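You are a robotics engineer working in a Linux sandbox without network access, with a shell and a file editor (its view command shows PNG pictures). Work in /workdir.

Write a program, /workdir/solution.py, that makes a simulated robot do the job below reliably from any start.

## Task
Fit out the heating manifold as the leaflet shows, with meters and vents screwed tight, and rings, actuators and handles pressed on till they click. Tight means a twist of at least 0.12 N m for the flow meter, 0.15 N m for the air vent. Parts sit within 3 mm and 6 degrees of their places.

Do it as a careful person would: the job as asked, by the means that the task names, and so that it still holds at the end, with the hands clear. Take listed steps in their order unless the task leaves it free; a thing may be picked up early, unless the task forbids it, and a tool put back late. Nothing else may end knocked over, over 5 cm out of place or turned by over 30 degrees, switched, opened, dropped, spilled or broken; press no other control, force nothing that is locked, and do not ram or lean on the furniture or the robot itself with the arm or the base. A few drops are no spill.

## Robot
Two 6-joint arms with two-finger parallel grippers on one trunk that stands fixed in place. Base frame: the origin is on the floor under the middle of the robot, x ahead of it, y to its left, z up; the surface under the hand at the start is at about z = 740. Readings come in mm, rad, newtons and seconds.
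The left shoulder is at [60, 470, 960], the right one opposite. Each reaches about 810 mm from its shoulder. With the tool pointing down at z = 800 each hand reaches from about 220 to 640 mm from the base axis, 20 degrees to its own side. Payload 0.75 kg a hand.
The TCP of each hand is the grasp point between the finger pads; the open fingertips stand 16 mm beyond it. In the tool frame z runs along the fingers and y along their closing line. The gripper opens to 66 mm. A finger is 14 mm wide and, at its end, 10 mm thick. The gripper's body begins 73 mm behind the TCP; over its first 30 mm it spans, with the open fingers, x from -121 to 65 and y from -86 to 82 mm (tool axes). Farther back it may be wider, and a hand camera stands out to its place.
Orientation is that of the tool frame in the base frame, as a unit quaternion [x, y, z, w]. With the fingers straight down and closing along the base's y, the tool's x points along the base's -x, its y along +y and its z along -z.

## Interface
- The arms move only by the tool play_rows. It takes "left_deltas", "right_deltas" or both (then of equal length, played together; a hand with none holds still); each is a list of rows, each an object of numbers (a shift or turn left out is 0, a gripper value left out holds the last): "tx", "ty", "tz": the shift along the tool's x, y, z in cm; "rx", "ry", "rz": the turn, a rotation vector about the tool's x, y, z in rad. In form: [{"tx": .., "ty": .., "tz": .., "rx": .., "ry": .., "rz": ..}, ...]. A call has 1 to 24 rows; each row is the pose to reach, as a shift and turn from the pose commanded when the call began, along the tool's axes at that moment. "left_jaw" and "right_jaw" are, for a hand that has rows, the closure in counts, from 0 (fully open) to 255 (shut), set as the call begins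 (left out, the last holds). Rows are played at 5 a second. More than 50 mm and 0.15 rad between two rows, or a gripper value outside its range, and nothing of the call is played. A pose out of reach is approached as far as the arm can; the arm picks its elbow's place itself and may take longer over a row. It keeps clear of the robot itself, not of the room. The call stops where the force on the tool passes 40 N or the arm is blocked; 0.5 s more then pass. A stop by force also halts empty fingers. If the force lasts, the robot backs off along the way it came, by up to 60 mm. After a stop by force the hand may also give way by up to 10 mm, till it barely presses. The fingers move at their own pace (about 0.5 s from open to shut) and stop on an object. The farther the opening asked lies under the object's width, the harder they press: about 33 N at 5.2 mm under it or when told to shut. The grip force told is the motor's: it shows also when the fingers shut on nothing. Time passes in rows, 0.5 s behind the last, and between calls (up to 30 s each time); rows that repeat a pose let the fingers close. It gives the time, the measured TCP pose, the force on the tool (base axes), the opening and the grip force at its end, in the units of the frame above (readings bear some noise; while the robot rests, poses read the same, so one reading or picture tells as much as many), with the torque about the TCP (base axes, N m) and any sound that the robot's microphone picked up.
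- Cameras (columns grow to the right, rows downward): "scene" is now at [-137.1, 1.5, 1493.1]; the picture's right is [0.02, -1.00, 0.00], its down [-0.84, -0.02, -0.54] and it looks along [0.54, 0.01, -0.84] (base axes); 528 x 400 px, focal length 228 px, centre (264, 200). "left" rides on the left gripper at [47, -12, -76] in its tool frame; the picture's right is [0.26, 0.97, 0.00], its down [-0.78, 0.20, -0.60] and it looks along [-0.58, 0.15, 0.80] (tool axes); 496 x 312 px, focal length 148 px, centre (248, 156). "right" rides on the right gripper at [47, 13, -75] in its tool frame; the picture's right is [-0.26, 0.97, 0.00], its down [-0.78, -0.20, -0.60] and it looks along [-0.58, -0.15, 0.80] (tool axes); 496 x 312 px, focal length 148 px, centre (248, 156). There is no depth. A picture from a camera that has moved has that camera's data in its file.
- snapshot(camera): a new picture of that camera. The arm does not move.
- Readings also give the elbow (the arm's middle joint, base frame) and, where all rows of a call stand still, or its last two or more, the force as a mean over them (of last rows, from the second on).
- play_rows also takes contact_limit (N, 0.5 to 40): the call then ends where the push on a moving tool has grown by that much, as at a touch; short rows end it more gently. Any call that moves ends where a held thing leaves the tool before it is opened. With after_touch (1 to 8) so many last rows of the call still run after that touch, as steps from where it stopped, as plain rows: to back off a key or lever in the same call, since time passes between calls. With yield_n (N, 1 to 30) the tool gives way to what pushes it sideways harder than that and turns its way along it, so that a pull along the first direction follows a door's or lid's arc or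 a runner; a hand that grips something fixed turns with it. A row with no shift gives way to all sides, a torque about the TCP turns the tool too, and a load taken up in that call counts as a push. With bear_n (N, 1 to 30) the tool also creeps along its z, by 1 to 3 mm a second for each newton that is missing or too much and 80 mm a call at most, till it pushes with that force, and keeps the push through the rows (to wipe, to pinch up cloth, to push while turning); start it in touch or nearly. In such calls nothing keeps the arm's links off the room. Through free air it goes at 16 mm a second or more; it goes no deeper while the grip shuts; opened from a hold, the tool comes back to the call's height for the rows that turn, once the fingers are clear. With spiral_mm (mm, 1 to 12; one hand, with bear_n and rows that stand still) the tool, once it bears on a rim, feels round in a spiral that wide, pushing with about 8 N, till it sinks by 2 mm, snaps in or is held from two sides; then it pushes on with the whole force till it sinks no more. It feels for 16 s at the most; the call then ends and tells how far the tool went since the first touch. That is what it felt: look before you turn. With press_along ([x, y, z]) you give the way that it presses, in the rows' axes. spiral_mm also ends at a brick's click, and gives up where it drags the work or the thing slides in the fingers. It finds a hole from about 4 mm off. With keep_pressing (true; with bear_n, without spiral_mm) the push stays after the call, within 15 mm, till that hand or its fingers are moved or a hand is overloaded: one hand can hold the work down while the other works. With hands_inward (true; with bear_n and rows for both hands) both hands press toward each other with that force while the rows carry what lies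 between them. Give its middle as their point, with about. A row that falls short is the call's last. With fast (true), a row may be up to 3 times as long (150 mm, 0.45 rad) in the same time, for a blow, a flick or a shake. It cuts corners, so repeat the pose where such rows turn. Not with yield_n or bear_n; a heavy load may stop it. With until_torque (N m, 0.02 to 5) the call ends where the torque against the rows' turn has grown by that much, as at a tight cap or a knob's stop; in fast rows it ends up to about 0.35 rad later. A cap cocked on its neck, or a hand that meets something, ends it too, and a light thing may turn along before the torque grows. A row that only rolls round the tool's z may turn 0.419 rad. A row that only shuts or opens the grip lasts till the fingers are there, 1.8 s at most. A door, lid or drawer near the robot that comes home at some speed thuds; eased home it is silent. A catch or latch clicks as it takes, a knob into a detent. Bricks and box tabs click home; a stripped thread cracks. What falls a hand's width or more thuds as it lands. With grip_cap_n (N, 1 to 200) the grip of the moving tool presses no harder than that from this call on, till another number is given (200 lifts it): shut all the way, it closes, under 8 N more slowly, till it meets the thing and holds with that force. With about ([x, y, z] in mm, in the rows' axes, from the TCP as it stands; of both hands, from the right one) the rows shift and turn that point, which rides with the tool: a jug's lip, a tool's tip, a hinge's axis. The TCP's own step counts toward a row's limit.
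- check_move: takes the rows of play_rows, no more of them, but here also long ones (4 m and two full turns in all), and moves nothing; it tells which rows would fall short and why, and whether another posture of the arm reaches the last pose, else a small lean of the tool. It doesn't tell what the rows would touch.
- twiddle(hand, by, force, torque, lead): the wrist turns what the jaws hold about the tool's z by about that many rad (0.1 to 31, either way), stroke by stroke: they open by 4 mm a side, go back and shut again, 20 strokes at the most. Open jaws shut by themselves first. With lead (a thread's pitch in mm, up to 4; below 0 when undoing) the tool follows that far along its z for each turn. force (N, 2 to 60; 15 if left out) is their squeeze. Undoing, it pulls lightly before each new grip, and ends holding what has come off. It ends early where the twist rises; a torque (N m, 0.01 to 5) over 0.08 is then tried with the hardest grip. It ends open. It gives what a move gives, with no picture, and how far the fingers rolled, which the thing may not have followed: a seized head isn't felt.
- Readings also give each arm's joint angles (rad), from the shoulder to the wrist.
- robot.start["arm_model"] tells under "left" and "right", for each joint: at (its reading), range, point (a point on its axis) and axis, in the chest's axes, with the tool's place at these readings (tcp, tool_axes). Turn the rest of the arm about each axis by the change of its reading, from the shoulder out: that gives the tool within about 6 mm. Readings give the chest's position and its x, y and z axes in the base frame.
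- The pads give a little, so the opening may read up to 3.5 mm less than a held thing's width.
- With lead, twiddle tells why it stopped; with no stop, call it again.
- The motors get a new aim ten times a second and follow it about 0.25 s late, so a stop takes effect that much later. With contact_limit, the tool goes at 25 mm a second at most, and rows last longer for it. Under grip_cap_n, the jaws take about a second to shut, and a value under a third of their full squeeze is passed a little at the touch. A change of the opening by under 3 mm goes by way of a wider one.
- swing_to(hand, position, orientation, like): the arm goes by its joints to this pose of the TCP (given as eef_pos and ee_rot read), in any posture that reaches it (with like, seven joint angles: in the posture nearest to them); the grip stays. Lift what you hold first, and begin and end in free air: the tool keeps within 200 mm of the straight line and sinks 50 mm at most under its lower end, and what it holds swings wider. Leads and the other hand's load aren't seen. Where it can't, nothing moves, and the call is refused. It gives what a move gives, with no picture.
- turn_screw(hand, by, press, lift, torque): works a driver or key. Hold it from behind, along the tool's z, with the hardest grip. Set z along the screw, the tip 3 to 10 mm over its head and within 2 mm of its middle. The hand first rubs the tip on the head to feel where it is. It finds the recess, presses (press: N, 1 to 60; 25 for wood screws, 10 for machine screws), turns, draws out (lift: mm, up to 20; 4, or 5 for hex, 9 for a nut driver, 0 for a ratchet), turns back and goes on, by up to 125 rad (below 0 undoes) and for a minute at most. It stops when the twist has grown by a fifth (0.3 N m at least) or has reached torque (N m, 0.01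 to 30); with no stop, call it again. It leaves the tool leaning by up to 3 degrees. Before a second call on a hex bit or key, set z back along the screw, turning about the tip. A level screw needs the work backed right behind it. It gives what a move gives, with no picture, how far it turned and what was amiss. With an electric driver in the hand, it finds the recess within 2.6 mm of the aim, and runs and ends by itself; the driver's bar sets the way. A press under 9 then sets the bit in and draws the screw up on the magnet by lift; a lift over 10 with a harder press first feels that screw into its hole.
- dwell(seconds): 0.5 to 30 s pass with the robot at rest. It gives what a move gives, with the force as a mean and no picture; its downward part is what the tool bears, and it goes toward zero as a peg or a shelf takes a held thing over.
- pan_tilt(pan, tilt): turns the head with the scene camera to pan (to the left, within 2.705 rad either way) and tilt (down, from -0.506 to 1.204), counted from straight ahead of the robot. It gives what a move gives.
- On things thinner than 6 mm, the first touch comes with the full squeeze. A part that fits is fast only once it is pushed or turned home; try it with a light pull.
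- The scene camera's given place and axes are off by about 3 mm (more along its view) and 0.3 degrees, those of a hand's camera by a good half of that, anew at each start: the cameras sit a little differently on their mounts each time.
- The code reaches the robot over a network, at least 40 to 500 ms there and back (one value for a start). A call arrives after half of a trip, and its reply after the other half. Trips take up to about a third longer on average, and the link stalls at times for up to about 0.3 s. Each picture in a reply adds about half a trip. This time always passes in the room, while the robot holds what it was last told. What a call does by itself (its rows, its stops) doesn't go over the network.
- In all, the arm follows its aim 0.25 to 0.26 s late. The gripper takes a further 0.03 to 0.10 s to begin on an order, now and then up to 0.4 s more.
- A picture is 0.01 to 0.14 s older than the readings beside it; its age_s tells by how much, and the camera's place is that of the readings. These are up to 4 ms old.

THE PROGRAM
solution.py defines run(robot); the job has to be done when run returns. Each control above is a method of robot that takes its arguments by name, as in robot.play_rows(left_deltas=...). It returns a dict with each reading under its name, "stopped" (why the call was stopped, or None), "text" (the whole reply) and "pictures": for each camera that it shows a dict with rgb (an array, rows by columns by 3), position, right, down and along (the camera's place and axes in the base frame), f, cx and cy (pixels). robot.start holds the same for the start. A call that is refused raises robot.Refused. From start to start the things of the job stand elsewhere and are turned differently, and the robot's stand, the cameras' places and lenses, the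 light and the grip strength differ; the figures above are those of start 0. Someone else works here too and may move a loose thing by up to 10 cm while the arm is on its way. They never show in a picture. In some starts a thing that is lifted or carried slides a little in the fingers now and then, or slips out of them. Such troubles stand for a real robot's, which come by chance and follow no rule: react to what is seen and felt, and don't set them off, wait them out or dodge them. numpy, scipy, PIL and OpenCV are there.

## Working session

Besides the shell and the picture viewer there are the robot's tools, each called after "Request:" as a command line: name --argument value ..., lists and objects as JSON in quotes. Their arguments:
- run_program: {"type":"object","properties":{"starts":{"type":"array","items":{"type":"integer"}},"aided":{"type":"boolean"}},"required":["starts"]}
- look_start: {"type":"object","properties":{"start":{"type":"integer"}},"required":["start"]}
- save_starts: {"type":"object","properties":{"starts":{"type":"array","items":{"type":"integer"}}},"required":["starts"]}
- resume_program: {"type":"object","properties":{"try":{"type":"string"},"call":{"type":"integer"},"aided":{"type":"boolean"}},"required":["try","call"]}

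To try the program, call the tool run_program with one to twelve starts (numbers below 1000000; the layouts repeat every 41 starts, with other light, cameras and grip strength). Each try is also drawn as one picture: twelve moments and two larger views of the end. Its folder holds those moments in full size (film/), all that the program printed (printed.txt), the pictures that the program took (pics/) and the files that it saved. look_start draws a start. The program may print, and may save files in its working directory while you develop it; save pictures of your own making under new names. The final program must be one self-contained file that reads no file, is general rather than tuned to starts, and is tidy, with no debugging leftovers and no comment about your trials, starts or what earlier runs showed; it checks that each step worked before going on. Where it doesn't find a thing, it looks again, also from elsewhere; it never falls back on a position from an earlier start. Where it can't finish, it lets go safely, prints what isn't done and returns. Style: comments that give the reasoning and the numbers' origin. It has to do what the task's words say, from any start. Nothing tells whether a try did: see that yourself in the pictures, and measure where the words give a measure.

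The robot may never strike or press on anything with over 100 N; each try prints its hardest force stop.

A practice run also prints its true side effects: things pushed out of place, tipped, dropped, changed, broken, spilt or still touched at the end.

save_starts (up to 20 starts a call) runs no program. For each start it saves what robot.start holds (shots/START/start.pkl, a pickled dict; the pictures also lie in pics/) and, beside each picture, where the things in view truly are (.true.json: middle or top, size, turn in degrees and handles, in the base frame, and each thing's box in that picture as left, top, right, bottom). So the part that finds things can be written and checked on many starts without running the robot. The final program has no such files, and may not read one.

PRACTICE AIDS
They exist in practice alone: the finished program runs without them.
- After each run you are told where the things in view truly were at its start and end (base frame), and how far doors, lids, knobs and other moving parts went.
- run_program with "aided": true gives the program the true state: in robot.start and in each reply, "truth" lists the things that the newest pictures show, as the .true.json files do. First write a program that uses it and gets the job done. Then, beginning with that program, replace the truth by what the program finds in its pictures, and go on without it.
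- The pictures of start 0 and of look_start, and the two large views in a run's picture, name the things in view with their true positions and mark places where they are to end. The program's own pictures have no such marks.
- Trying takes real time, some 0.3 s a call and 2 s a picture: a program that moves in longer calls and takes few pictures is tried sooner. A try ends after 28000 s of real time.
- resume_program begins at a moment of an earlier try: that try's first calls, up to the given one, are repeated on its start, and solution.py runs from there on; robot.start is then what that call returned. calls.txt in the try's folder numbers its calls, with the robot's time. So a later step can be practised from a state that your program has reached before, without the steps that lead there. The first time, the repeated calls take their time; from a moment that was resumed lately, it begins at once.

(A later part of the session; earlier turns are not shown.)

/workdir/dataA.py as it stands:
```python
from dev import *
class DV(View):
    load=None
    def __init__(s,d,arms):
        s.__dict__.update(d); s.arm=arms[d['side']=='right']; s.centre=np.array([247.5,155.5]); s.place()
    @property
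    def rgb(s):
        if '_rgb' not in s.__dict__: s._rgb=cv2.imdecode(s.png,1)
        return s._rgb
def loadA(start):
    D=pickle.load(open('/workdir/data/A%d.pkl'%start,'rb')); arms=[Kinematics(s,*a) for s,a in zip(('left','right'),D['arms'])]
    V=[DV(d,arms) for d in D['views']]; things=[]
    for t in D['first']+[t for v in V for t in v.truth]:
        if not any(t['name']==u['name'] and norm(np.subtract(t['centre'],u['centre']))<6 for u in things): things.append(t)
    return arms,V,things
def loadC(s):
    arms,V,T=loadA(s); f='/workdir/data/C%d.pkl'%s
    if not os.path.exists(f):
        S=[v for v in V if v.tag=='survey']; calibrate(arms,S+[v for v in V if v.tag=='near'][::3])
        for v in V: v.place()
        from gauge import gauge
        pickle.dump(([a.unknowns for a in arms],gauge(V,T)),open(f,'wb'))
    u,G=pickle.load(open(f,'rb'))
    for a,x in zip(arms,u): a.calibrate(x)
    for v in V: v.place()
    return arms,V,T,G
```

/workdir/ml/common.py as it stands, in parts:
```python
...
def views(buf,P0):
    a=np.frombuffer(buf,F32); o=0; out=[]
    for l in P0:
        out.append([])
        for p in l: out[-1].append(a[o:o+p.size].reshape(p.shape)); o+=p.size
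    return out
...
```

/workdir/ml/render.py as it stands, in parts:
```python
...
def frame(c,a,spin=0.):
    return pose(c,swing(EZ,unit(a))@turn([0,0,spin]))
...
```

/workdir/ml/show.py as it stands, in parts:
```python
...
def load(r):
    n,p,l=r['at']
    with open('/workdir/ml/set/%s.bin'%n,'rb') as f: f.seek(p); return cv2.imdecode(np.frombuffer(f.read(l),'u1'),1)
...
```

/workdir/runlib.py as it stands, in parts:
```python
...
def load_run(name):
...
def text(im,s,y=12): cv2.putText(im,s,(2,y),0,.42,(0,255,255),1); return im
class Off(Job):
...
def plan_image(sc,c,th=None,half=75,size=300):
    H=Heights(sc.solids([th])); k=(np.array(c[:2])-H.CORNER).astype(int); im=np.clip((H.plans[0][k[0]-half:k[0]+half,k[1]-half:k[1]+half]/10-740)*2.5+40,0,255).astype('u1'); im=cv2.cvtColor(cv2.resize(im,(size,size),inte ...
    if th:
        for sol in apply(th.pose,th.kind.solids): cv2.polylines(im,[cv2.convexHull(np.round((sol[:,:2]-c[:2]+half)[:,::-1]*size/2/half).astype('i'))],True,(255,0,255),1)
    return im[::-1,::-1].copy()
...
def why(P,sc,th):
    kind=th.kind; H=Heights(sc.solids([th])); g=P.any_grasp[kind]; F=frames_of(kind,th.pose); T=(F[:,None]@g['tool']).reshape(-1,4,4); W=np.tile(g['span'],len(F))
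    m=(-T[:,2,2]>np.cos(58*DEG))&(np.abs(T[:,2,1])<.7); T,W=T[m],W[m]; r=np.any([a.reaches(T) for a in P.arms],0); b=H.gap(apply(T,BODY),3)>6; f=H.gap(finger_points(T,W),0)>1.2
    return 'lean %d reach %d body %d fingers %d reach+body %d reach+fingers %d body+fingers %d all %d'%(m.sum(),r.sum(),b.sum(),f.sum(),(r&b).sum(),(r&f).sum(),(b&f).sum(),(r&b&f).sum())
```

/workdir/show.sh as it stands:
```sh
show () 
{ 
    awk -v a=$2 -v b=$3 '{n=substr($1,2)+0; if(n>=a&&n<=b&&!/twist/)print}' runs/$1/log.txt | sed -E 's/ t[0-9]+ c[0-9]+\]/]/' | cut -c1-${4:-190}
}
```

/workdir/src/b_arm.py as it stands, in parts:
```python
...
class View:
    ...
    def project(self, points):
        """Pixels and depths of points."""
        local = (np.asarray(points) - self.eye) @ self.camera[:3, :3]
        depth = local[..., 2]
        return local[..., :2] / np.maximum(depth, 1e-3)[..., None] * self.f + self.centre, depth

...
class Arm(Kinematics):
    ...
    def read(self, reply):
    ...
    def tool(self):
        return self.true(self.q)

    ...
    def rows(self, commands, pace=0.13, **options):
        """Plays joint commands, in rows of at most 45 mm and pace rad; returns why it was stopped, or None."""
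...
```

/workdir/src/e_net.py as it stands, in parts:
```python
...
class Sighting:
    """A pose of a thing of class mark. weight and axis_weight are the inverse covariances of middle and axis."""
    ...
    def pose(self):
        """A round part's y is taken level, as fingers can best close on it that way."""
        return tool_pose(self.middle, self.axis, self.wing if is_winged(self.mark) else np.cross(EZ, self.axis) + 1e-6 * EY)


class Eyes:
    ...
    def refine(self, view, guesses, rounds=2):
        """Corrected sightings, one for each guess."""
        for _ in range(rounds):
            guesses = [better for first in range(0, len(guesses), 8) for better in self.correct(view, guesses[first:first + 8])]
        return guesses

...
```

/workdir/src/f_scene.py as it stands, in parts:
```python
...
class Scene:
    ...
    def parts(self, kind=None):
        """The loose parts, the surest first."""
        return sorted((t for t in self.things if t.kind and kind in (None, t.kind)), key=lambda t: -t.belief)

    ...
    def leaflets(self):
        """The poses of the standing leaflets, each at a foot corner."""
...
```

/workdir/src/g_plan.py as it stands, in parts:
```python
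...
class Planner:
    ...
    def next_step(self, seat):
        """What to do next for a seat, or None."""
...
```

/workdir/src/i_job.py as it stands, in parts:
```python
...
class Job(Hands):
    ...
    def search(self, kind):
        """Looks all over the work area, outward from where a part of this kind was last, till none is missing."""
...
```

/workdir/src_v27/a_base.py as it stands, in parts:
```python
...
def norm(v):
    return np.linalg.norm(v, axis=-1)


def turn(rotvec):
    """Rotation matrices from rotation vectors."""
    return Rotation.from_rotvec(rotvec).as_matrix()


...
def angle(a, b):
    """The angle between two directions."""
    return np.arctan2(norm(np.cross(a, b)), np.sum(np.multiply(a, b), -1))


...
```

```bash
cd /workdir; . ./show.sh; cat dev.py | head -50; show 031_start228 380 402;  show 031_start232 0 280 | grep -v '   '
```

```text
import sys; sys.path.insert(0,'/workdir/src')
import pickle,time,os
from c_calib import *
np.set_printoptions(linewidth=220,suppress=True,precision=2)
def log(*a):
    with open('log.txt','a') as f: print(*a,file=f)
def extra(r): return ' '.join(l for l in r['text'].split('\n') if not l.startswith(('left_','right_','left j','right j','clock','chest','head','truth')))[:400]
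class Rec:
    """logs calls"""
    def __init__(s,robot): s._r=robot; s.start=robot.start; s.Refused=robot.Refused; s.n=0; s.truth=robot.start.get('truth'); s.last=robot.start
    def __getattr__(s,k):
        f=getattr(s._r,k)
        def g(**kw):
            r=f(**kw); s.n+=1
            if 'truth' in r: s.truth=r['truth']
            if 'clock' in r: s.last=r
            with open('calls.log','a') as fl:
                o={a:(len(b) if a.endswith('deltas') else b) for a,b in kw.items() if a not in('position','orientation','like')}
                print(s.n,r.get('clock'),k,o,*((r['left_width'],r['right_width'],r['left_eef_pos'],r['right_eef_pos'],r['left_ft_force'],r['right_ft_force'],extra(r)) if 'clock' in r else ()),file=fl)
            return r
        return g
def park(arm):
    arm.swing(arm.joints(pointing_down([330,-500*arm.sign,1060])))
def survey_poses(arm,n,seed=0,z=(940,1000)):
    rng=np.random.default_rng(seed); out=[]
    while len(out)<n:
        p=np.array([rng.uniform(300,600),rng.uniform(-450,100) if arm.sign>0 else rng.uniform(-50,400),rng.uniform(*z)])
        az=np.arctan2(p[1]-arm.shoulder[1],p[0]-60); t=rng.uniform(0,.45); a=rng.uniform(0,2*np.pi)
        T=pointing_down(p,az+rng.uniform(-2.3,2.3),(t*np.cos(a),t*np.sin(a)))
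        if arm.reaches(T): out.append(T)
    q=arm.joints(np.array(out)); return q[np.argsort(q[:,5])]
def startup(robot,n=16,dwell=True):
    arms=[Arm(robot,'left'),Arm(robot,'right')]; V=[]
    park(arms[1])
    for a in arms:
        for q in survey_poses(a,n):
            a.swing(q)
            if dwell: a.read(robot.dwell(seconds=0.5))
            V.append(a.look())
        park(a)
    t=time.time(); log('calib',calibrate(arms,V),time.time()-t,[a.unknowns/CALIBRATION_SPREAD for a in arms])
    return arms,V
def vdict(v,**k): return dict(rgb=v.rgb,camera=v.camera,tool=v.tool,f=v.f,side=v.arm.side,opening=v.opening,q=v.q,**k)
class PV(View):
    load=None
    def __init__(s,d): s.__dict__.update(d); s.eye=s.camera[:3,3]; s.centre=np.array([247.5,155.5])
def save_cal(arms,name='cal.pkl'): pickle.dump([(a.shoulder,a.mount,a.unknowns) for a in arms],open(name,'wb'))
def load_cal(robot,name):
    arms=[]
    for side,(sh,m,u) in zip(('left','right'),pickle.load(open(name,'rb'))):
[380 p57]    push 14 left -0.5 F [-4.  0. 15.] w 28.8 slid [ 0.1 -1. ] 1.0 true-est [-3.7  2.   0.5] tilt 0 0
[380 p57]    release w 28.8 slid [ 0.1 -1. ] 1.0 true-est [-3.7  2.   0.5] tilt 0 0
[383 p57] DONE lock ring on the red bar at 50 [-3.6  1.7  0. ] 0
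[383 p57] lock ring on the red bar at 0: the right arm goes for the lock ring at [315.   5. 756.]
[387 p59] the lock ring lies otherwise than it seemed
[390 p60] lock ring on the red bar at 0: the right arm goes for the lock ring at [315.   5. 755.]
[394 p62] the lock ring lies otherwise than it seemed
[397 p63] lock ring on the red bar at 0: the right arm goes for the lock ring at [315.   5. 755.]
[402 p65] the lock ring lies otherwise than it seemed
[74 p32] calibration: 2426 pairs agree, to 0.69 mm
[74 p32] flow meter on the red bar at 50: the right arm goes for the flow meter at [466.  31. 790.]
[147 p39] flow meter on the red bar at 0: the left arm goes for the flow meter at [609.  52. 776.]
[182 p42] flow meter on the red bar at 0: the right arm goes for the flow meter at [ 432. -114.  790.]
[274 p49] no flow meter could be got at
[278 p51] no flow meter could be got at
```

```bash
cd /workdir; grep -h -c 'out of reach' runs/031_*/calls.log | tr '\n' ' '; grep -E 'out of reach' runs/031_start135/calls.log runs/031_start134/calls.log runs/031_start139/calls.log | sed 's/runs.031_start//; s/calls.log//' | cut -c1-420 | head -12; cat runs/031_*/calls.log | grep -v snapshot | sed -E 's/^.*\] //; s/[-0-9.]+/N/g' | sort | uniq -c | sort -rn | head -30 | cut -c1-260
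```

```text
13 1 1 2 2 0 0 2 76 0 0 0 135/:1265 2382.7 play_rows {'left_deltas': 22, 'left_jaw': 0} 65.9 65.8 [584.4, 77.7, 878.1] [332.1, -495.9, 1060.0] [-0.7, -0.3, 1.0] [1.3, -0.8, 0.6] left hand out of reach, approached as far as the arm can: row 1 (row 1: the arm is stretched; short by 11.0 mm and 0.017 rad)
134/:2068 5044.6 play_rows {'right_deltas': 20, 'right_jaw': 0} 65.7 65.9 [326.8, 497.6, 1060.6] [577.3, -173.7, 900.6] [2.0, -0.3, 0.9] [-0.9, -0.4, 0.7] right hand out of reach, approached as far as the arm can: row 1 (row 1: the arm is stretched; short by 5.0 mm and 0.0 rad)
134/:2074 5061.5 play_rows {'right_deltas': 23, 'right_jaw': 0} 65.7 65.9 [327.8, 494.9, 1061.0] [578.0, -175.5, 900.1] [3.2, 0.7, 0.4] [-1.2, -0.9, 0.9] right hand out of reach, approached as far as the arm can: row 1 (row 1: the arm is stretched; short by 45.0 mm and 0.105 rad)
134/:2075 5062.8 play_rows {'right_deltas': 8, 'right_jaw': 0} 65.7 65.9 [327.6, 494.9, 1060.9] [575.1, -167.6, 899.4] [2.0, 0.4, 0.8] [-0.3, 0.0, 1.2] right hand out of reach, approached as far as the arm can: row 2 (row 2: the arm is stretched; short by 13.0 mm and 0.105 rad)
134/:2077 5067.5 play_rows {'right_deltas': 23, 'right_jaw': 0} 65.7 65.9 [327.1, 495.2, 1060.7] [545.1, -325.7, 948.6] [1.5, -0.8, -0.3] [-2.4, -1.2, -0.9] right hand out of reach, approached as far as the arm can: row 16 (row 16: joint 6 at its end (1 is at the shoulder); short by 16.0 mm and 0.087 rad)
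134/:2080 5071.2 play_rows {'right_deltas': 23, 'right_jaw': 0} 65.7 65.9 [326.7, 495.3, 1060.5] [545.0, -372.6, 919.5] [1.2, -0.2, 0.2] [3.9, 0.8, 0.2] right hand out of reach, approached as far as the arm can: row 2 (row 2: joint 6 at its end (1 is at the shoulder); short by 44.0 mm and 0.122 rad)
134/:2083 5074.7 play_rows {'right_deltas': 23, 'right_jaw': 0} 65.7 65.9 [326.4, 495.2, 1060.4] [542.3, -373.0, 917.9] [0.7, 0.6, 0.1] [4.2, 1.1, -0.1] right hand out of reach, approached as far as the arm can: row 2 (row 2: joint 6 at its end (1 is at the shoulder); short by 10.0 mm and 0.14 rad)
134/:2084 5079.5 play_rows {'right_deltas': 23, 'right_jaw': 0} 65.7 65.9 [326.1, 495.3, 1060.4] [609.1, -221.1, 891.8] [1.0, 0.0, 1.3] [-3.0, -1.5, 0.1] right hand out of reach, approached as far as the arm can: row 18 (row 18: the arm is stretched; short by 8.0 mm and 0.07 rad)
134/:2085 5080.6 play_rows {'right_deltas': 6, 'right_jaw': 0} 65.7 65.9 [326.1, 495.3, 1060.4] [609.1, -221.1, 891.7] [0.8, -0.9, -0.2] [-2.7, -0.9, 0.0] right hand out of reach, approached as far as the arm can: row 1 (row 1: the arm is stretched; short by 9.0 mm and 0.087 rad)
134/:2087 5085.7 play_rows {'right_deltas': 23, 'right_jaw': 0} 65.7 65.9 [325.9, 495.4, 1060.4] [521.1, -412.2, 978.7] [0.2, 0.9, -0.6] [-2.7, -0.2, 0.0] right hand out of reach, approached as far as the arm can: row 18 (row 18: joint 6 at its end (1 is at the shoulder); short by 8.0 mm and 0.035 rad)
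134/:2088 5086.9 play_rows {'right_deltas': 5, 'right_jaw': 0} 65.7 65.9 [325.8, 495.6, 1060.3] [521.8, -411.1, 978.1] [1.7, -0.3, 1.0] [-2.6, -1.0, 0.3] right hand out of reach, approached as far as the arm can: row 1 (row 1: joint 6 at its end (1 is at the shoulder); short by 23.0 mm and 0.087 rad)
134/:2090 5089.0 play_rows {'right_deltas': 23, 'right_jaw': 0} 65.7 65.9 [325.8, 495.6, 1060.3] [504.6, -481.5, 1003.5] [0.5, 0.4, -0.5] [3.6, 0.3, -0.2] right hand out of reach, approached as far as the arm can: row 2 (row 2: joint 6 at its end (1 is at the shoulder); short by 10.0 mm and 0.035 rad)
  12215 
   1264 stops so far: N, the hardest at N N
    210 stops so far: N
     47 right hand out of reach, approached as far as the arm can: row N (row N: joint N at its end (N is at the shoulder); short by N mm and N rad)
     47 heard: snap
     45 stopped in row N (right hand): the torque grew by the amount asked; the commanded pose is now the measured one
     22 right hand out of reach, approached as far as the arm can: row N (row N: the arm is stretched; short by N mm and N rad)
     18 right hand out of reach, approached as far as the arm can: row N (row N: the arm would meet the other arm; short by N mm and N rad)
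     11 stopped in row N (right hand): it sank and bears again, or is held from two sides; the commanded pose is now the measured one
      9 heard: snap stopped in row N (right hand): it sank and bears again, or is held from two sides; the commanded pose is now the measured one
      8 heard: snap stops so far: N, the hardest at N N
      5 the left tool went since the first touch: [N, N, N]
      4 the right tool went since the first touch: [N, N, N]
      4 stops so far: N, the hardest at N N stopped in row N (right hand): the torque grew by the amount asked; the commanded pose is now the measured one
      4 stopped in row N (left hand): it sank and bears again, or is held from two sides; the commanded pose is now the measured one
      2 stops so far: N, the hardest at N N stopped in row N (right hand): the force on the tool passed its limit at N N (the readings are from after the stop); the commanded pose is now the measured one
      2 stops so far: N, the hardest at N N stopped in row N (left hand): it sank and bears again, or is held from two sides; the commanded pose is now the measured one
      2 stops so far: N stopped in row N (left hand): the arm was blocked (hand on something outside); the commanded pose is now the measured one
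      2 left hand out of reach, approached as far as the arm can: row N (row N: the arm is stretched; short by N mm and N rad)
      1 stops so far: N, the hardest at N N stopped in row N (left hand): the held thing left the tool; the commanded pose is now the measured one
      1 stops so far: N stopped in row N (right hand): it sank and bears again, or is held from two sides; the commanded pose is now the measured one
      1 stops so far: N stopped in row N (left hand): the arm was blocked; the commanded pose is now the measured one
      1 right hand out of reach, approached as far as the arm can: row N (row N: joint N, N at its end (N is at the shoulder); short by N mm and N rad)
      1 left hand out of reach, approached as far as the arm can: row N (row N: joint N at its end (N is at the shoulder); short by N mm and N rad) the left tool went since the first touch: [N, N, N]
      1 left hand out of reach, approached as far as the arm can: row N (row N: joint N at its end (N is at the shoulder); short by N mm and N rad) stops so far: N, the hardest at N N
      1 left hand out of reach, approached as far as the arm can: row N (row N: joint N at its end (N is at the shoulder); short by N mm and N rad) stops so far: N
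      1 left hand out of reach, approached as far as the arm can: row N (row N: joint N at its end (N is at the shoulder); short by N mm and N rad)
      1 heard: thud stopped in row N (right hand): the held thing left the tool; the commanded pose is now the measured one
      1 heard: thud
      1 heard: pop
```

```bash
cd /workdir; for s in 136 137 138 223 225; do echo == $s; grep -E -B1 -m2 'out of reach' runs/031_start$s/calls.log | cut -c1-330; done; grep -E 'blocked|passed its limit|pop' runs/031_*/calls.log | sed 's/runs.031_start//; s/calls.log//' | cut -c1-330; sed -n 2062,2068p runs/031_start134/calls.log | cut -c1-200; python - <<'E'
import pickle
s=pickle.load(open('/workdir/shots/100/start.pkl','rb')) if 0 else None
import glob
s=pickle.load(open(sorted(glob.glob('/workdir/shots/*/start.pkl'))[0],'rb'))
print(s['arm_model']['right']['range'])
E
```

```text
== 136
1369 2555.0 play_rows {'left_deltas': 7, 'left_jaw': 255} 37.3 26.5 [496.9, -97.1, 829.2] [335.6, -501.8, 1060.5] [-1.7, 5.0, 0.0] [-0.3, 0.0, -0.9] 
1370 2572.7 play_rows {'left_deltas': 2, 'left_jaw': 255, 'bear_n': 12, 'spiral_mm': 4.5, 'press_along': [0.9527385774065301, -0.0026860557750186193, 0.3037795059344102]} 37.3 26.5 [495.9, -102.6, 827.4] [335.6, -501.8, 1060.5] [-4.6, 12.5, 9.0] [-0.2, -0.4, -0.1] left hand out of reach, approached as far as the arm can: row 2 (
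== 137
1983 3809.1 play_rows {'left_deltas': 7, 'left_jaw': 255} 37.5 26.4 [508.1, -96.4, 823.9] [328.6, -495.9, 1059.1] [-12.3, 17.8, 5.2] [1.1, 0.4, 0.5] stops so far: 1
1984 3828.4 play_rows {'left_deltas': 2, 'left_jaw': 255, 'bear_n': 12, 'spiral_mm': 4.5, 'press_along': [0.8676075070800845, 0.0006531124482476116, 0.49724922031352786]} 37.5 26.4 [515.9, -106.2, 825.9] [328.6, -495.9, 1059.1] [4.0, 10.7, -2.9] [0.1, 0.2, 0.0] left hand out of reach, approached as far as the arm can: row 2 (row
1985 3829.4 play_rows {'left_deltas': 6, 'left_jaw': 255, 'bear_n': 8, 'press_along': [0.8676075070800845, 0.0006531124482476116, 0.49724922031352786]} 37.5 26.4 [515.9, -106.3, 826.0] [328.6, -495.9, 1059.1] [3.9, 11.6, -3.9] [-0.2, 0.5, 0.0] left hand out of reach, approached as far as the arm can: row 2 (row 2: joint 2 at its
== 138
1845 3483.6 play_rows {'left_deltas': 7, 'left_jaw': 255} 37.7 26.7 [498.9, -94.1, 824.4] [336.5, -495.1, 1062.1] [-9.1, 13.2, 2.3] [-0.3, -0.3, -0.1] 
1846 3491.1 play_rows {'left_deltas': 2, 'left_jaw': 255, 'bear_n': 12, 'spiral_mm': 4.5, 'press_along': [-0.7923656924767781, 0.0043633317980442355, 0.610030794895976]} 37.7 26.7 [505.5, -100.3, 825.5] [336.4, -495.2, 1062.1] [-1.9, 1.2, -3.0] [-0.3, 0.9, 1.3] left hand out of reach, approached as far as the arm can: row 2 (row
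1847 3492.1 play_rows {'left_deltas': 6, 'left_jaw': 255, 'bear_n': 8, 'press_along': [-0.7923656924767781, 0.0043633317980442355, 0.610030794895976]} 37.7 26.7 [505.5, -100.2, 825.5] [336.5, -495.1, 1062.1] [-4.1, 5.1, 0.7] [-0.2, -0.8, -0.5] left hand out of reach, approached as far as the arm can: row 2 (row 2: joint 2 at its
== 223
1383 2626.5 play_rows {'left_deltas': 6, 'left_jaw': 255} 37.6 26.6 [456.0, -147.6, 826.7] [321.7, -505.9, 1059.5] [-11.4, 18.4, 4.1] [-1.1, 0.7, 0.9] stops so far: 1, the hardest at 45 N
1384 2631.5 play_rows {'left_deltas': 2, 'left_jaw': 255, 'bear_n': 12, 'spiral_mm': 4.5, 'press_along': [-0.689365716947051, 0.013279834458330033, 0.7242917604769765]} 37.6 26.6 [461.0, -157.0, 824.9] [321.7, -505.9, 1059.5] [0.6, 0.4, 0.2] [0.4, 0.3, -0.2] left hand out of reach, approached as far as the arm can: row 2 (row 2:
1385 2632.5 play_rows {'left_deltas': 6, 'left_jaw': 255, 'bear_n': 8, 'press_along': [-0.689365716947051, 0.013279834458330033, 0.7242917604769765]} 37.6 26.6 [460.8, -156.9, 825.0] [321.7, -505.9, 1059.5] [-3.2, 4.5, -0.7] [-0.4, 0.2, 0.0] left hand out of reach, approached as far as the arm can: row 1 (row 1: joint 2 at its e
== 225
545 993.4 play_rows {'left_deltas': 6, 'left_jaw': 97} 40.8 65.4 [357.2, -81.7, 873.8] [325.9, -499.5, 1063.3] [-0.1, 0.3, -0.5] [-0.4, 0.3, -0.6] 
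546 994.9 play_rows {'left_deltas': 23, 'left_jaw': 97} 40.8 65.4 [357.7, -83.0, 879.7] [325.9, -499.5, 1063.3] [-0.2, 1.3, 0.6] [1.0, -0.1, -0.1] left hand out of reach, approached as far as the arm can: row 1 (row 1: the arm is stretched; short by 3.0 mm and 0.0 rad)
547 996.7 play_rows {'left_deltas': 6, 'left_jaw': 97} 40.8 65.4 [352.6, 8.2, 848.4] [325.9, -499.5, 1063.3] [1.9, -4.8, -1.1] [-0.6, -0.4, 1.0] 
548 1001.2 play_rows {'right_deltas': 22, 'right_jaw': 0} 40.8 65.4 [352.7, 10.2, 847.4] [389.2, -121.0, 881.2] [1.0, -2.3, -1.3] [-1.6, -4.4, 1.9] right hand out of reach, approached as far as the arm can: row 19 (row 19: the arm would meet the other arm; short by 21.0 mm and 0.035 rad)
136/:1374 2579.3 play_rows {'left_deltas': 7, 'left_jaw': 81} 45.8 26.5 [489.8, -107.2, 842.5] [335.6, -501.8, 1060.5] [-4.1, 6.1, -0.1] [-0.2, -0.2, 0.4] stops so far: 1 stopped in row 7 (left hand): the arm was blocked (hand on something outside); the commanded pose is now the measured one
137/:1927 3711.5 play_rows {'left_deltas': 2, 'left_jaw': 255, 'bear_n': 12, 'spiral_mm': 4.5, 'press_along': [-0.760995639751918, 0.00845164584859909, 0.648701939230198]} 37.2 26.4 [509.1, -96.1, 817.4] [328.6, -495.8, 1058.9] [-1.3, 0.1, 1.5] [0.3, -0.3, 0.2] the left tool went since the first touch: [1.8, -4.3, -0.2] stops so
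137/:1988 3833.3 play_rows {'left_deltas': 7, 'left_jaw': 66} 49.3 26.4 [514.9, -108.7, 836.3] [328.6, -495.9, 1059.1] [-3.2, 4.5, -0.1] [0.0, -0.4, 0.3] stops so far: 2 stopped in row 7 (left hand): the arm was blocked (hand on something outside); the commanded pose is now the measured one
140/:524 950.7 play_rows {'right_deltas': 1, 'right_jaw': 89} 46.6 42.4 [329.3, 505.2, 1061.0] [500.6, -241.6, 878.2] [-0.4, 0.9, 0.5] [2.0, 1.3, -0.3] heard: pop
223/:376 778.4 play_rows {'right_deltas': 9, 'right_jaw': 149} 31.6 27.7 [332.6, 499.2, 1061.7] [463.1, -289.5, 933.1] [0.1, -0.7, 0.2] [-0.7, 0.1, 4.0] stops so far: 1, the hardest at 45 N stopped in row 7 (right hand): the force on the tool passed its limit at 45 N (the readings are from after the stop); the commanded pose is 
229/:1045 2157.9 play_rows {'right_deltas': 6, 'right_jaw': 107} 57.0 42.7 [328.1, 492.7, 1057.6] [398.8, -392.7, 898.1] [1.3, 0.1, 0.4] [-0.1, 0.1, 4.3] stops so far: 1, the hardest at 47 N stopped in row 6 (right hand): the force on the tool passed its limit at 47 N (the readings are from after the stop); the commanded pose is
2062 5035.1 play_rows {'right_deltas': 21, 'right_jaw': 0} 65.7 65.9 [328.0, 497.5, 1061.0] [404.4, -92.6, 876.2] [1.6, 0.2, 0.5] [-1.6, -2.5, 0.2] 
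2063 None snapshot {'camera': 'right'}
2064 5040.0 play_rows {'right_deltas': 17, 'right_jaw': 0} 65.7 65.9 [327.1, 497.6, 1060.8] [556.6, -55.2, 886.8] [1.9, 0.7, 1.3] [-4.1, -2.8, -0.8] 
2065 None snapshot {'camera': 'right'}
2066 5042.9 play_rows {'right_deltas': 7, 'right_jaw': 0} 65.7 65.9 [326.9, 497.6, 1060.6] [576.5, -174.3, 897.4] [1.5, 0.0, 1.0] [-1.9, -1.9, 0.2] 
2067 None snapshot {'camera': 'right'}
2068 5044.6 play_rows {'right_deltas': 20, 'right_jaw': 0} 65.7 65.9 [326.8, 497.6, 1060.6] [577.3, -173.7, 900.6] [2.0, -0.3, 0.9] [-0.9, -0.4, 0.7] right hand out of reach, approached as far as the 
[[-3.05433, 3.05433], [-1.81514, 1.22173], [0.0, 0.0], [0.03491, 3.10669], [-3.05433, 3.05433], [-1.8326, 2.19911], [-3.05433, 3.05433]]
```

```bash
cd /workdir; cat > t63.py <<'E'
import glob,re,sys,numpy as np
for d in sorted(glob.glob('runs/%s*'%sys.argv[1])):
    kind=None; base=[]
    L=open(d+'/log.txt').read().split('\n'); rows=[]
    for l in L:
        m=re.search(r'goes for the (.*) at',l)
        if m: kind=m[1]
        m=re.search(r'^\[(\d+).*aim (UNSEEN)?.*slid \[(.*?)\] (\S+) true-est \[(.*?)\] tilt (\S+) (\S+)',l)
        if m: rows.append((int(m[1]),kind,m[2],np.array(m[3].split(),float),float(m[4]),np.array(m[5].split(),float),m[6],m[7]))
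    if not rows: continue
    g=np.median([r[5] for r in rows],0)
    print(d[5:],len(rows),'gauge',g.round(1))
    for r in rows:
        if r[2] or np.hypot(*r[3])>3 or r[4]>6 or np.linalg.norm(r[5]-g)>4.5: print('  ',r[0],r[1],r[2] or '','slid',r[3],r[4],'err',(r[5]-g).round(1),'tilt',r[6],r[7])
E
python t63.py 031
```

```text
031_start134 16 gauge [-0.  -1.1  0.2]
031_start135 28 gauge [1.2 1.6 0.7]
   110 flow meter  slid [-1.7  7.1] 8.2 err [-0.8 -2.8  5.8] tilt 3 5
   262 flow meter  slid [-2.   7.3] 6.7 err [-1.6 -3.2  6.1] tilt 3 4
   363 flow meter  slid [-1.9  7. ] 7.6 err [-2.4 -3.   5.6] tilt 3 5
   932 air vent  slid [-5.8  1.5] 9.2 err [3.4 4.6 3.8] tilt 2 7
031_start136 42 gauge [7.4 0.5 0.6]
   1345 inlet cap  slid [ 0.8 -3.2] 22.6 err [-0.7  0.7 -1.8] tilt 106 110
   1347 inlet cap  slid [ 0.4 -2.4] 24.0 err [-1.4  1.4 -0.3] tilt 87 91
031_start137 50 gauge [-0.7  2.7  0.2]
   308 flow meter  slid [-1.6  6. ] 9.0 err [-1.2 -2.3  5.4] tilt 0 9
   310 flow meter  slid [-1.9  7.3] 12.0 err [-3.9 -1.6  5.8] tilt 9 3
   858 actuator  slid [ 9.1 -2. ] 6.7 err [ 0.5 -0.6 -1.5] tilt 179 173
   1881 inlet cap  slid [ 0.1 -0.2] 9.6 err [-1.5  1.8  0. ] tilt 104 99
   1883 inlet cap  slid [ 0.  -0.7] 8.1 err [-1.6  1.   0.4] tilt 94 89
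   2054 inlet cap  slid [1.3 0.6] 6.3 err [-0.5  2.9 -0.6] tilt 86 91
031_start138 53 gauge [ 7.2  6.  -0.3]
   99 flow meter  slid [-5.1 -3.8] 12.6 err [ 4.5  5.6 -2.1] tilt 0 12
   240 flow meter  slid [-3.4  7.7] 8.4 err [-1.1 -1.8  6.9] tilt 1 8
   242 flow meter  slid [-4.7 10.7] 14.5 err [-4.4 -2.8  9.4] tilt 9 6
   980 actuator  slid [2.4 7.6] 2.0 err [ 1.1 -0.3  0. ] tilt 0 2
   982 actuator  slid [1.9 8.4] 1.0 err [ 1.7 -1.1  1.5] tilt 2 1
   1460 thermometer  slid [ 6.1 -1.4] 74.5 err [0.1 2.1 0.1] tilt 105 74
   1607 thermometer  slid [-1.  -0.1] 15.9 err [-0.8  0.9 19.1] tilt 180 16
   1610 thermometer  slid [-3.   0.8] 11.5 err [-4.6  2.4 18.8] tilt 164 4
031_start139 26 gauge [-2.4 -2.   0.4]
   159 flow meter  slid [-0.9  6. ] 7.9 err [-1.5 -2.4  5.1] tilt 0 8
   161 flow meter  slid [-1.2  6.9] 9.0 err [-4.3 -0.4  5.4] tilt 8 1
   200 flow meter  slid [0.1 0.1] 8.9 err [-2.2  1.2  2. ] tilt 2 9
   202 flow meter  slid [-0.   0.1] 7.9 err [-3.2  2.4  1.4] tilt 7 1
   834 actuator  slid [ 4.5 -0.9] 9.8 err [-0.4  0.1 -1. ] tilt 179 170
031_start140 40 gauge [ 3.3  1.1 -0.2]
031_start223 43 gauge [-3.4 -3.7 -0.1]
   179 flow meter  slid [-2.7  7.2] 7.3 err [-1.9 -3.4  6.3] tilt 3 4
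   353 flow meter  slid [-2.8  7.1] 7.2 err [-0.7 -3.8  6.2] tilt 0 7
   355 flow meter  slid [-3.7  8.9] 14.5 err [-5.2 -3.5  7. ] tilt 7 8
   1270 inlet cap  slid [1.8 0.7] 22.3 err [ 0.6 -0.2  1.7] tilt 90 69
031_start225 14 gauge [-4.5 -1.2  0.4]
031_start228 8 gauge [-3.2  1.4  0.4]
031_start229 32 gauge [-3.4 -2.3 -0. ]
   1026 air vent  slid [-1.7  4.4] 10.2 err [-2.2 -5.6  1.6] tilt 2 9
   1173 thermometer  slid [ 3.9 -6.7] 115.6 err [ 4.4 -8.3 -2. ] tilt 0 115
031_start232 4 gauge [-15.6 -12.4   4.6]
   87 flow meter  slid [-1.7  6.6] 13.2 err [-0.2 -0.8 -1.7] tilt 0 13
   89 flow meter  slid [-1.6  6.7] 16.9 err [-1.4 -1.1 -2.6] tilt 13 4
   197 flow meter  slid [-1.8  8.2] 4.4 err [1.9 1.9 1.7] tilt 0 5
   199 flow meter  slid [-2.3  9.6] 7.3 err [0.2 0.8 2.8] tilt 4 3
```

```bash
cd /workdir; ls -la ml/f2.pkl; cp ml/f2.pkl ml/f2tmp.pkl; cat > t61.py <<'E'
from runlib import *
cv2.setNumThreads(1); E=Eyes(); os.environ['NETS']='D.pkl,f2tmp.pkl'; E2=Eyes(); ims=[]
for name,calls in (('031_start135',(108,110,262,932)),('031_start137',(308,310)),('031_start138',(99,240,242)),('031_start139',(159,200)),('031_start223',(353,)),('031_start229',(1026,)),('031_start232',(87,197))):
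  arms,V=load_run(name)
  for v in V:
    if v.held and v.call in calls:
        k,gr,est=v.held; T=v.tool@gr; L=KINDS[k].length
        P=[T]+[T@pose(s*L*EZ) for s in(-.25,.25)]+[T@pose(np.zeros(3),turn(b*EY)) for b in(-.4,.4)]
        for e in (E,E2):
            S=e.refine(v,[Sighting(k,t[:3,3],t[:3,2],t[:3,1]) for t in P],4)
            print(name[-3:],v.call,[(float(round(s.blur,1)),round(angle(s.axis,T[:3,2])/DEG),round((s.middle-T[:3,3])@v.tool[:3,2])) for s in S])
        p=v.project(T[:3,3])[0].round().astype(int); im=cv2.copyMakeBorder(v.rgb,60,60,60,60,0)[p[1]:p[1]+120,p[0]:p[0]+120]
        ims.append(text(cv2.resize(im,(280,280),interpolation=cv2.INTER_CUBIC),name[-3:]+' '+str(v.call)))
ims+=[ims[0]*0]*(-len(ims)%5)
cv2.imwrite('o.png',np.vstack([np.hstack(ims[i:i+5]) for i in range(0,len(ims),5)])[...,::-1])
E
python t61.py
```

```text
-rw-r--r-- 1 agent agent 1785464 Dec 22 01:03 ml/f2.pkl
135 108 [(-3.0, 7, 8), (-3.3, 9, 12), (-2.8, 6, 6), (-2.9, 6, 8), (-3.2, 8, 10)]
135 108 [(-4.0, 1, 1), (-4.2, 1, 3), (-3.7, 2, -2), (-4.0, 1, 1), (-4.0, 1, 1)]
135 110 [(-3.0, 8, 9), (-3.2, 9, 12), (-2.7, 7, 7), (-2.9, 8, 8), (-3.2, 9, 11)]
135 110 [(-4.1, 2, 1), (-4.2, 3, 4), (-3.8, 2, -2), (-4.1, 2, 1), (-4.2, 2, 3)]
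135 262 [(-3.0, 7, 9), (-3.3, 7, 12), (-2.7, 6, 8), (-2.9, 6, 9), (-3.2, 7, 11)]
135 262 [(-4.2, 2, 2), (-4.2, 1, 4), (-4.0, 2, 0), (-4.1, 2, 1), (-4.2, 1, 2)]
135 932 [(-2.0, 12, 2), (-2.3, 13, 2), (-2.1, 12, 0), (-2.1, 14, 0), (-1.7, 10, 0)]
135 932 [(-2.0, 13, -1), (-2.5, 16, 0), (-2.2, 14, -2), (-2.4, 16, -1), (-2.3, 14, -2)]
137 308 [(-2.3, 9, 10), (-2.8, 13, 15), (-1.9, 6, 6), (-2.4, 10, 11), (-2.8, 12, 14)]
137 308 [(-3.4, 1, 3), (-3.3, 2, 6), (-3.3, 2, 0), (-3.4, 0, 4), (-3.4, 1, 4)]
137 310 [(-1.3, 8, 6), (-1.6, 18, 17), (-0.3, 7, -1), (-1.1, 6, 6), (-1.6, 13, 11)]
137 310 [(-2.6, 1, 0), (-2.5, 3, 5), (-2.2, 1, -3), (-2.7, 1, 1), (-2.6, 1, 2)]
138 99 [(1.3, 8, -3), (0.9, 6, 4), (0.0, 19, -12), (0.1, 7, -4), (1.5, 7, -1)]
138 99 [(1.5, 11, 0), (0.5, 7, 7), (0.9, 9, -5), (-0.4, 8, 3), (2.5, 8, 4)]
138 240 [(-3.0, 9, 11), (-3.3, 10, 15), (-2.4, 8, 8), (-2.9, 8, 12), (-3.2, 9, 13)]
138 240 [(-3.9, 2, 2), (-4.1, 3, 5), (-3.7, 0, 0), (-4.0, 2, 3), (-4.0, 2, 4)]
138 242 [(-1.5, 10, 10), (-1.9, 19, 19), (0.1, 11, -2), (-1.5, 9, 9), (-1.9, 15, 14)]
138 242 [(-3.1, 0, 1), (-3.1, 2, 5), (-2.4, 2, -4), (-3.0, 0, 1), (-3.1, 0, 2)]
139 159 [(-3.1, 8, 10), (-3.3, 8, 12), (-2.8, 8, 8), (-3.2, 8, 10), (-3.2, 8, 11)]
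139 159 [(-4.0, 1, 2), (-4.0, 2, 4), (-3.9, 1, -1), (-4.0, 0, 2), (-4.0, 1, 3)]
139 200 [(-2.9, 11, 1), (-3.0, 11, 2), (-2.9, 10, 1), (-2.9, 11, 1), (-2.9, 13, 2)]
139 200 [(-3.4, 7, 0), (-3.3, 8, 1), (-3.4, 6, -1), (-3.4, 7, 0), (-3.3, 8, 0)]
223 353 [(-3.1, 7, 11), (-3.4, 10, 16), (-2.9, 6, 9), (-3.1, 7, 11), (-3.3, 8, 13)]
223 353 [(-3.7, 3, 4), (-3.7, 3, 6), (-3.6, 1, 2), (-3.7, 2, 4), (-3.8, 3, 5)]
229 1026 [(-2.6, 11, 5), (-2.3, 14, 7), (-2.5, 11, 5), (-2.6, 10, 5), (-2.4, 16, 6)]
229 1026 [(-2.6, 3, 2), (-2.6, 3, 2), (-2.7, 2, 1), (-2.6, 3, 2), (-2.6, 4, 2)]
232 87 [(-2.2, 14, 7), (-2.5, 14, 9), (-1.4, 6, 2), (-1.9, 11, 6), (-2.6, 22, 10)]
232 87 [(-2.9, 3, 3), (-3.0, 6, 5), (-2.8, 2, 1), (-2.8, 2, 2), (-3.0, 6, 5)]
232 197 [(-2.9, 5, 11), (-3.3, 8, 16), (-2.5, 3, 5), (-2.8, 4, 9), (-3.0, 6, 13)]
232 197 [(-3.9, 1, 4), (-4.0, 1, 7), (-3.5, 3, -2), (-3.9, 1, 4), (-3.9, 1, 5)]
```

View /workdir/o.png

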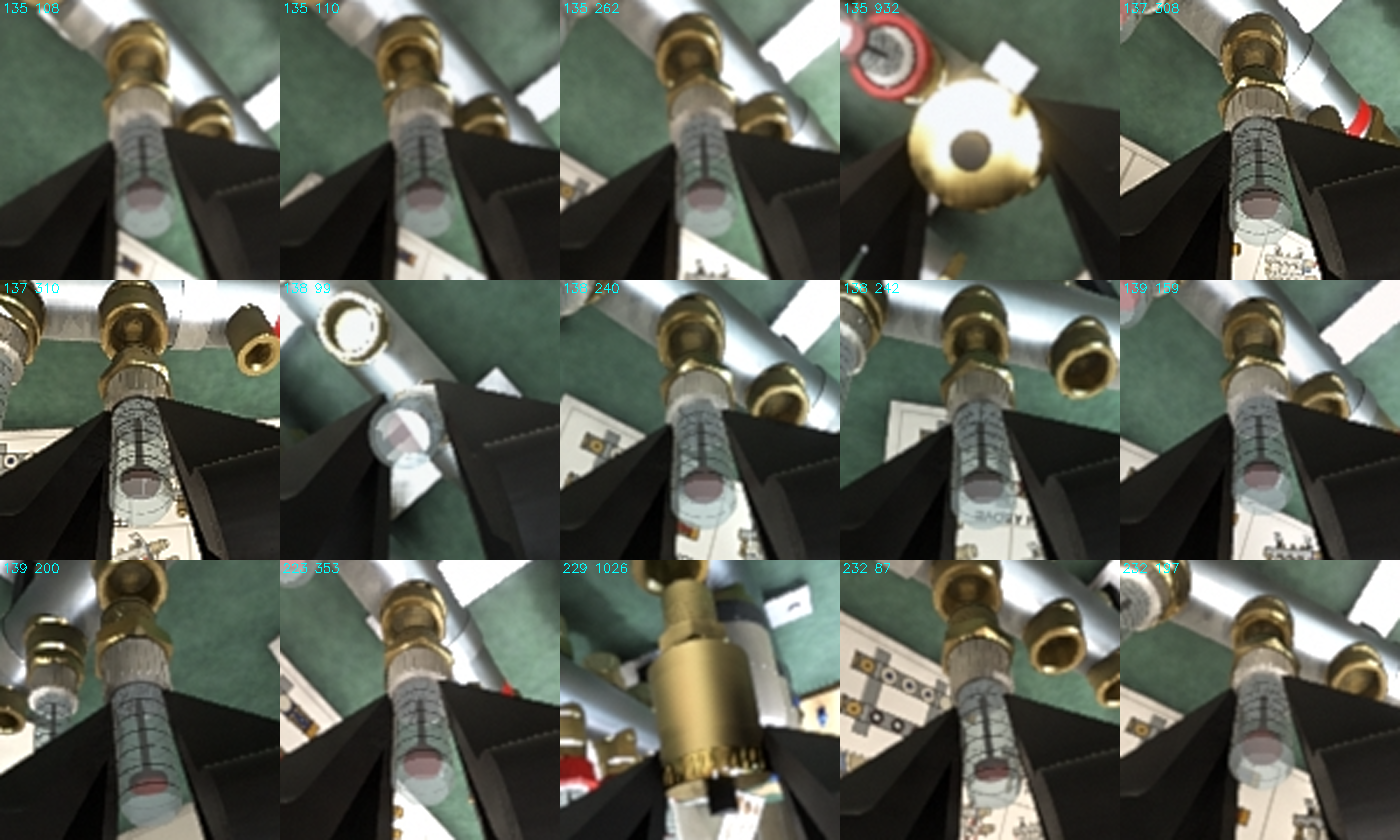

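```bash
cd /workdir; cat > t64.py <<'E'
from runlib import *
cv2.setNumThreads(1)
j=Off('031_start228',391); sc=j.scene; seat=next(s for s in sc.seats if not s.done); p=j.planner.next_step(seat); th=p.thing
print(th.middle,th.axis,p.cost,p.frame.round(2),p.grasp['width'],[ (s.axis.round(2)) for s in th.sightings])
arms,V=load_run('031_start228'); ims=[]
for v in V:
    if 383<v.call<400:
        s=sc.eyes.refine(v,[th],3)[0]; print(v.call,s.axis,s.middle,s.seen,[(t['centre'],t['tilt']) for t in v.truth if t['name']=='lock ring' and abs(t['centre'][1])<20])
        q=v.project(th.middle)[0].round().astype(int); im=cv2.copyMakeBorder(v.rgb,60,60,60,60,0)[q[1]:q[1]+120,q[0]:q[0]+120]; ims.append(text(cv2.resize(im,(240,240)),str(v.call)))
j=Off('031_start232',275); sc=j.scene; th=sc.parts(METER)[0]; print([(t.middle,t.belief) for t in sc.parts(METER)],why(j.planner,sc,th),[l[:3,3].round() for l in sc.leaflets()],[(t.middle.round(),t.axis.round(2),t.belief) for t in sc.things if t.mark==CORNER],sc.board.state)
ims.append(plan_image(sc,th.middle,th,120,240))
cv2.imwrite('o.png',np.hstack(ims[-6:])[...,::-1])
E
python t64.py; grep -o 'manifold leaflet[^;]*' runs/031_start232/*.txt | head -2;  python - <<'E'
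import pickle
f=open('/workdir/runs/031_start232/views.pkl','rb'); S=set()
try:
  while 1:
    d=pickle.load(f)
    for t in d['truth']:
        if t['name'] in('manifold leaflet','manifold kit board'): S.add((t['name'],tuple(t['centre']),t['yaw']))
except EOFError: print(S)
E
```

```text
[314.52   5.29 755.32] [-0.75  0.01  0.66] 1.2217045511006517 [[  0.66   0.02  -0.75 314.52]
 [ -0.01   1.     0.01   5.29]
 [  0.75   0.     0.66 755.32]
 [  0.     0.     0.     1.  ]] 29.0 [array([-0.74,  0.02,  0.67]), array([-0.31,  0.17,  0.93]), array([-0.75, -0.  ,  0.66]), array([-0.77, -0.  ,  0.64])]
385 [-0.71  0.08  0.7 ] [314.94   5.15 754.43] 0.999973562254465 [([312.0, 7.0, 755.0], 49)]
387 [-0.74  0.02  0.67] [314.24   5.87 757.3 ] 0.9998926495663552 [([312.0, 7.0, 755.0], 49)]
390 [-0.76 -0.    0.64] [314.19   5.98 758.6 ] 0.9999413524728863 [([312.0, 7.0, 755.0], 49)]
392 [-0.72  0.07  0.69] [315.02   5.14 754.2 ] 0.9999719235742026 [([312.0, 7.0, 755.0], 49)]
394 [-0.74  0.    0.67] [314.33   6.1  757.46] 0.9999032968369568 [([312.0, 7.0, 755.0], 49)]
397 [-0.75  0.    0.66] [314.44   5.48 757.77] 0.9999435264410639 [([312.0, 7.0, 755.0], 49)]
399 [-0.72  0.08  0.69] [314.75   5.09 754.12] 0.9999730921238783 [([312.0, 7.0, 755.0], 49)]
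[(array([652.77,  46.64, 776.32]), 4.0)] lean 40248 reach 1181 body 1898 fingers 0 reach+body 449 reach+fingers 0 body+fingers 0 all 0 [array([611.,  36., 740.]), array([ 612., -254.,  740.])] [(array([662., -94., 740.]), array([ 0.81, -0.02,  0.58]), np.float64(4.0)), (array([ 623., -516.,  740.]), array([ 0.53,  0.78, -0.33]), 4.0)] [455.35   3.95   0.02]
{('manifold kit board', (452.0, -5.0, 758.0), -90.0), ('manifold leaflet', (729.0, -328.0, 873.0), -96.0)}
```

View /workdir/o.png

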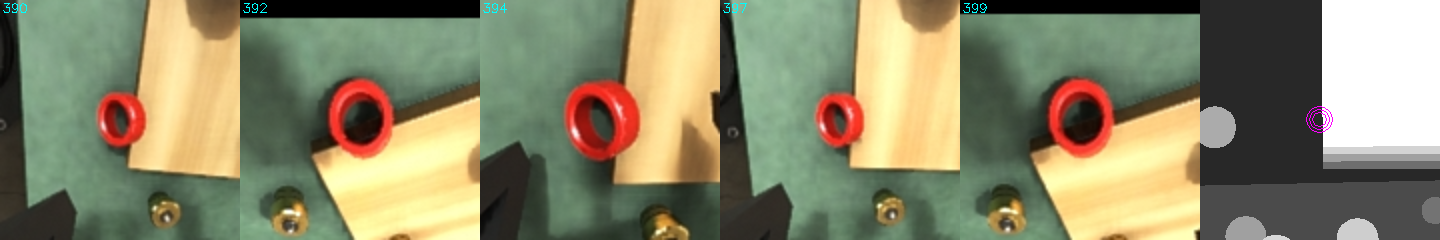

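```bash
cd /workdir; . ./show.sh; show 031_start225 455 610 150| grep -v -E '  (over|stage|aim)'; sed -n 538,552p runs/031_start225/calls.log | cut -c1-330
```

```text
[455 p74]    spiral left 0.7 F [-0. -1.  0.] w 28.0 slid [ 0.2 -0.3] 2.0 true-est [-3.9 -0.4 -0.7] tilt 1 0
[455 p74]    release w 28.0 slid [ 0.2 -0.3] 2.0 true-est [-3.9 -0.4 -0.7] tilt 1 0
[458 p74] DONE lock ring on the red bar at -50 [-3.8 -1.5  0. ] 0
[458 p74] valve insert on the blue bar at 50: the left arm goes for the valve insert at [302.  79. 756.]
[464 p76] the valve insert isn't where it was
[467 p77] valve insert on the blue bar at 50: the right arm goes for the valve insert at [277.  51. 756.]
[496 p81]    release w 21.6 slid [-0.9  0.5] 0.3 true-est [-5.2 -1.3  0.3] tilt 1 0
[500 p82]    inspect seen 1.00 out -0.7 sd 1.7 off 2.3 tilt 1 [-4.1 -1.3  0. ] 0
[500 p82] DONE valve insert on the blue bar at 50 [-4.1 -1.3  0. ] 0
[500 p82] valve insert on the blue bar at 0: the left arm goes for the valve insert at [502. 233. 756.]
[516 p85] there is no room for the hand
[521 p86]    release w 21.1 slid [-5.4  5.8] 5.3 true-est [-0.2  4.6  5.1] tilt 5 0
[525 p87] valve insert on the blue bar at 0: the left arm goes for the valve insert at [478. 285. 755.]
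[543 p90]    release w 21.9 slid [-5.3  5.5] 9.5 true-est [-5.6  4.7  6.2] tilt 9 0
[545 p90] valve insert on the blue bar at 0: the right arm goes for the valve insert at [360. -74. 770.]
[569 p92] the fingers met something on their way to the valve insert
[571 p93] valve insert on the blue bar at 0: the right arm goes for the valve insert at [356. -68. 769.]
[594 p95] the fingers met something on their way to the valve insert
[596 p96] valve insert on the blue bar at 0: the right arm goes for the valve insert at [355. -68. 770.]
[601 p98] the valve insert isn't where it was
[603 p99] valve insert on the blue bar at 0: the right arm goes for the valve insert at [357. -67. 769.]
[607 p101] a pose is out of reach
[609 p102] valve insert on the blue bar at 0: the right arm goes for the valve insert at [357. -68. 769.]
538 980.3 play_rows {'left_deltas': 7, 'left_jaw': 255} 21.9 65.4 [475.8, 285.5, 865.9] [326.1, -499.4, 1063.2] [-0.1, 0.1, -2.6] [0.9, 0.3, 0.3] 
539 984.3 play_rows {'left_deltas': 17, 'left_jaw': 255} 21.9 65.4 [346.6, -62.2, 872.5] [326.1, -499.4, 1063.3] [-1.0, 2.9, -0.7] [-0.5, -0.2, -0.7] 
540 None snapshot {'camera': 'left'}
541 987.5 play_rows {'left_deltas': 11, 'left_jaw': 255} 21.9 65.4 [355.0, -75.2, 802.4] [326.0, -499.5, 1063.3] [1.5, -2.3, -0.8] [1.4, 0.1, 1.6] 
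542 989.3 play_rows {'left_deltas': 6, 'left_jaw': 255} 21.9 65.4 [356.3, -78.7, 797.1] [326.0, -499.5, 1063.3] [2.3, -2.5, -0.5] [0.6, -0.2, 0.0] 
543 990.5 play_rows {'left_deltas': 3, 'left_jaw': 255} 21.9 65.4 [353.0, -77.1, 790.6] [326.0, -499.5, 1063.3] [3.9, -7.1, -1.2] [0.2, -0.9, 0.4] 
544 991.5 play_rows {'left_deltas': 1, 'left_jaw': 97} 40.8 65.4 [352.9, -77.1, 790.8] [326.0, -499.5, 1063.3] [2.5, -2.6, -0.2] [-0.1, 0.5, 0.2] 
545 993.4 play_rows {'left_deltas': 6, 'left_jaw': 97} 40.8 65.4 [357.2, -81.7, 873.8] [325.9, -499.5, 1063.3] [-0.1, 0.3, -0.5] [-0.4, 0.3, -0.6] 
546 994.9 play_rows {'left_deltas': 23, 'left_jaw': 97} 40.8 65.4 [357.7, -83.0, 879.7] [325.9, -499.5, 1063.3] [-0.2, 1.3, 0.6] [1.0, -0.1, -0.1] left hand out of reach, approached as far as the arm can: row 1 (row 1: the arm is stretched; short by 3.0 mm and 0.0 rad)
547 996.7 play_rows {'left_deltas': 6, 'left_jaw': 97} 40.8 65.4 [352.6, 8.2, 848.4] [325.9, -499.5, 1063.3] [1.9, -4.8, -1.1] [-0.6, -0.4, 1.0] 
548 1001.2 play_rows {'right_deltas': 22, 'right_jaw': 0} 40.8 65.4 [352.7, 10.2, 847.4] [389.2, -121.0, 881.2] [1.0, -2.3, -1.3] [-1.6, -4.4, 1.9] right hand out of reach, approached as far as the arm can: row 19 (row 19: the arm would meet the other arm; short by 21.0 mm and 0.035 rad)
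549 None snapshot {'camera': 'right'}
550 1003.4 play_rows {'right_deltas': 10, 'right_jaw': 0} 40.8 65.4 [352.3, 10.2, 846.9] [384.8, -114.8, 885.8] [1.1, -1.3, -4.7] [0.5, -1.4, 4.1] right hand out of reach, approached as far as the arm can: row 6 (row 6: the arm would meet the other arm; short by 7.0 mm and 0.0 rad)
551 None snapshot {'camera': 'right'}
552 1005.6 play_rows {'right_deltas': 6, 'right_jaw': 113} 40.8 36.6 [351.6, 9.5, 847.0] [375.6, -107.7, 953.8] [2.1, -2.4, -0.4] [-2.7, -3.7, -1.0] 
```

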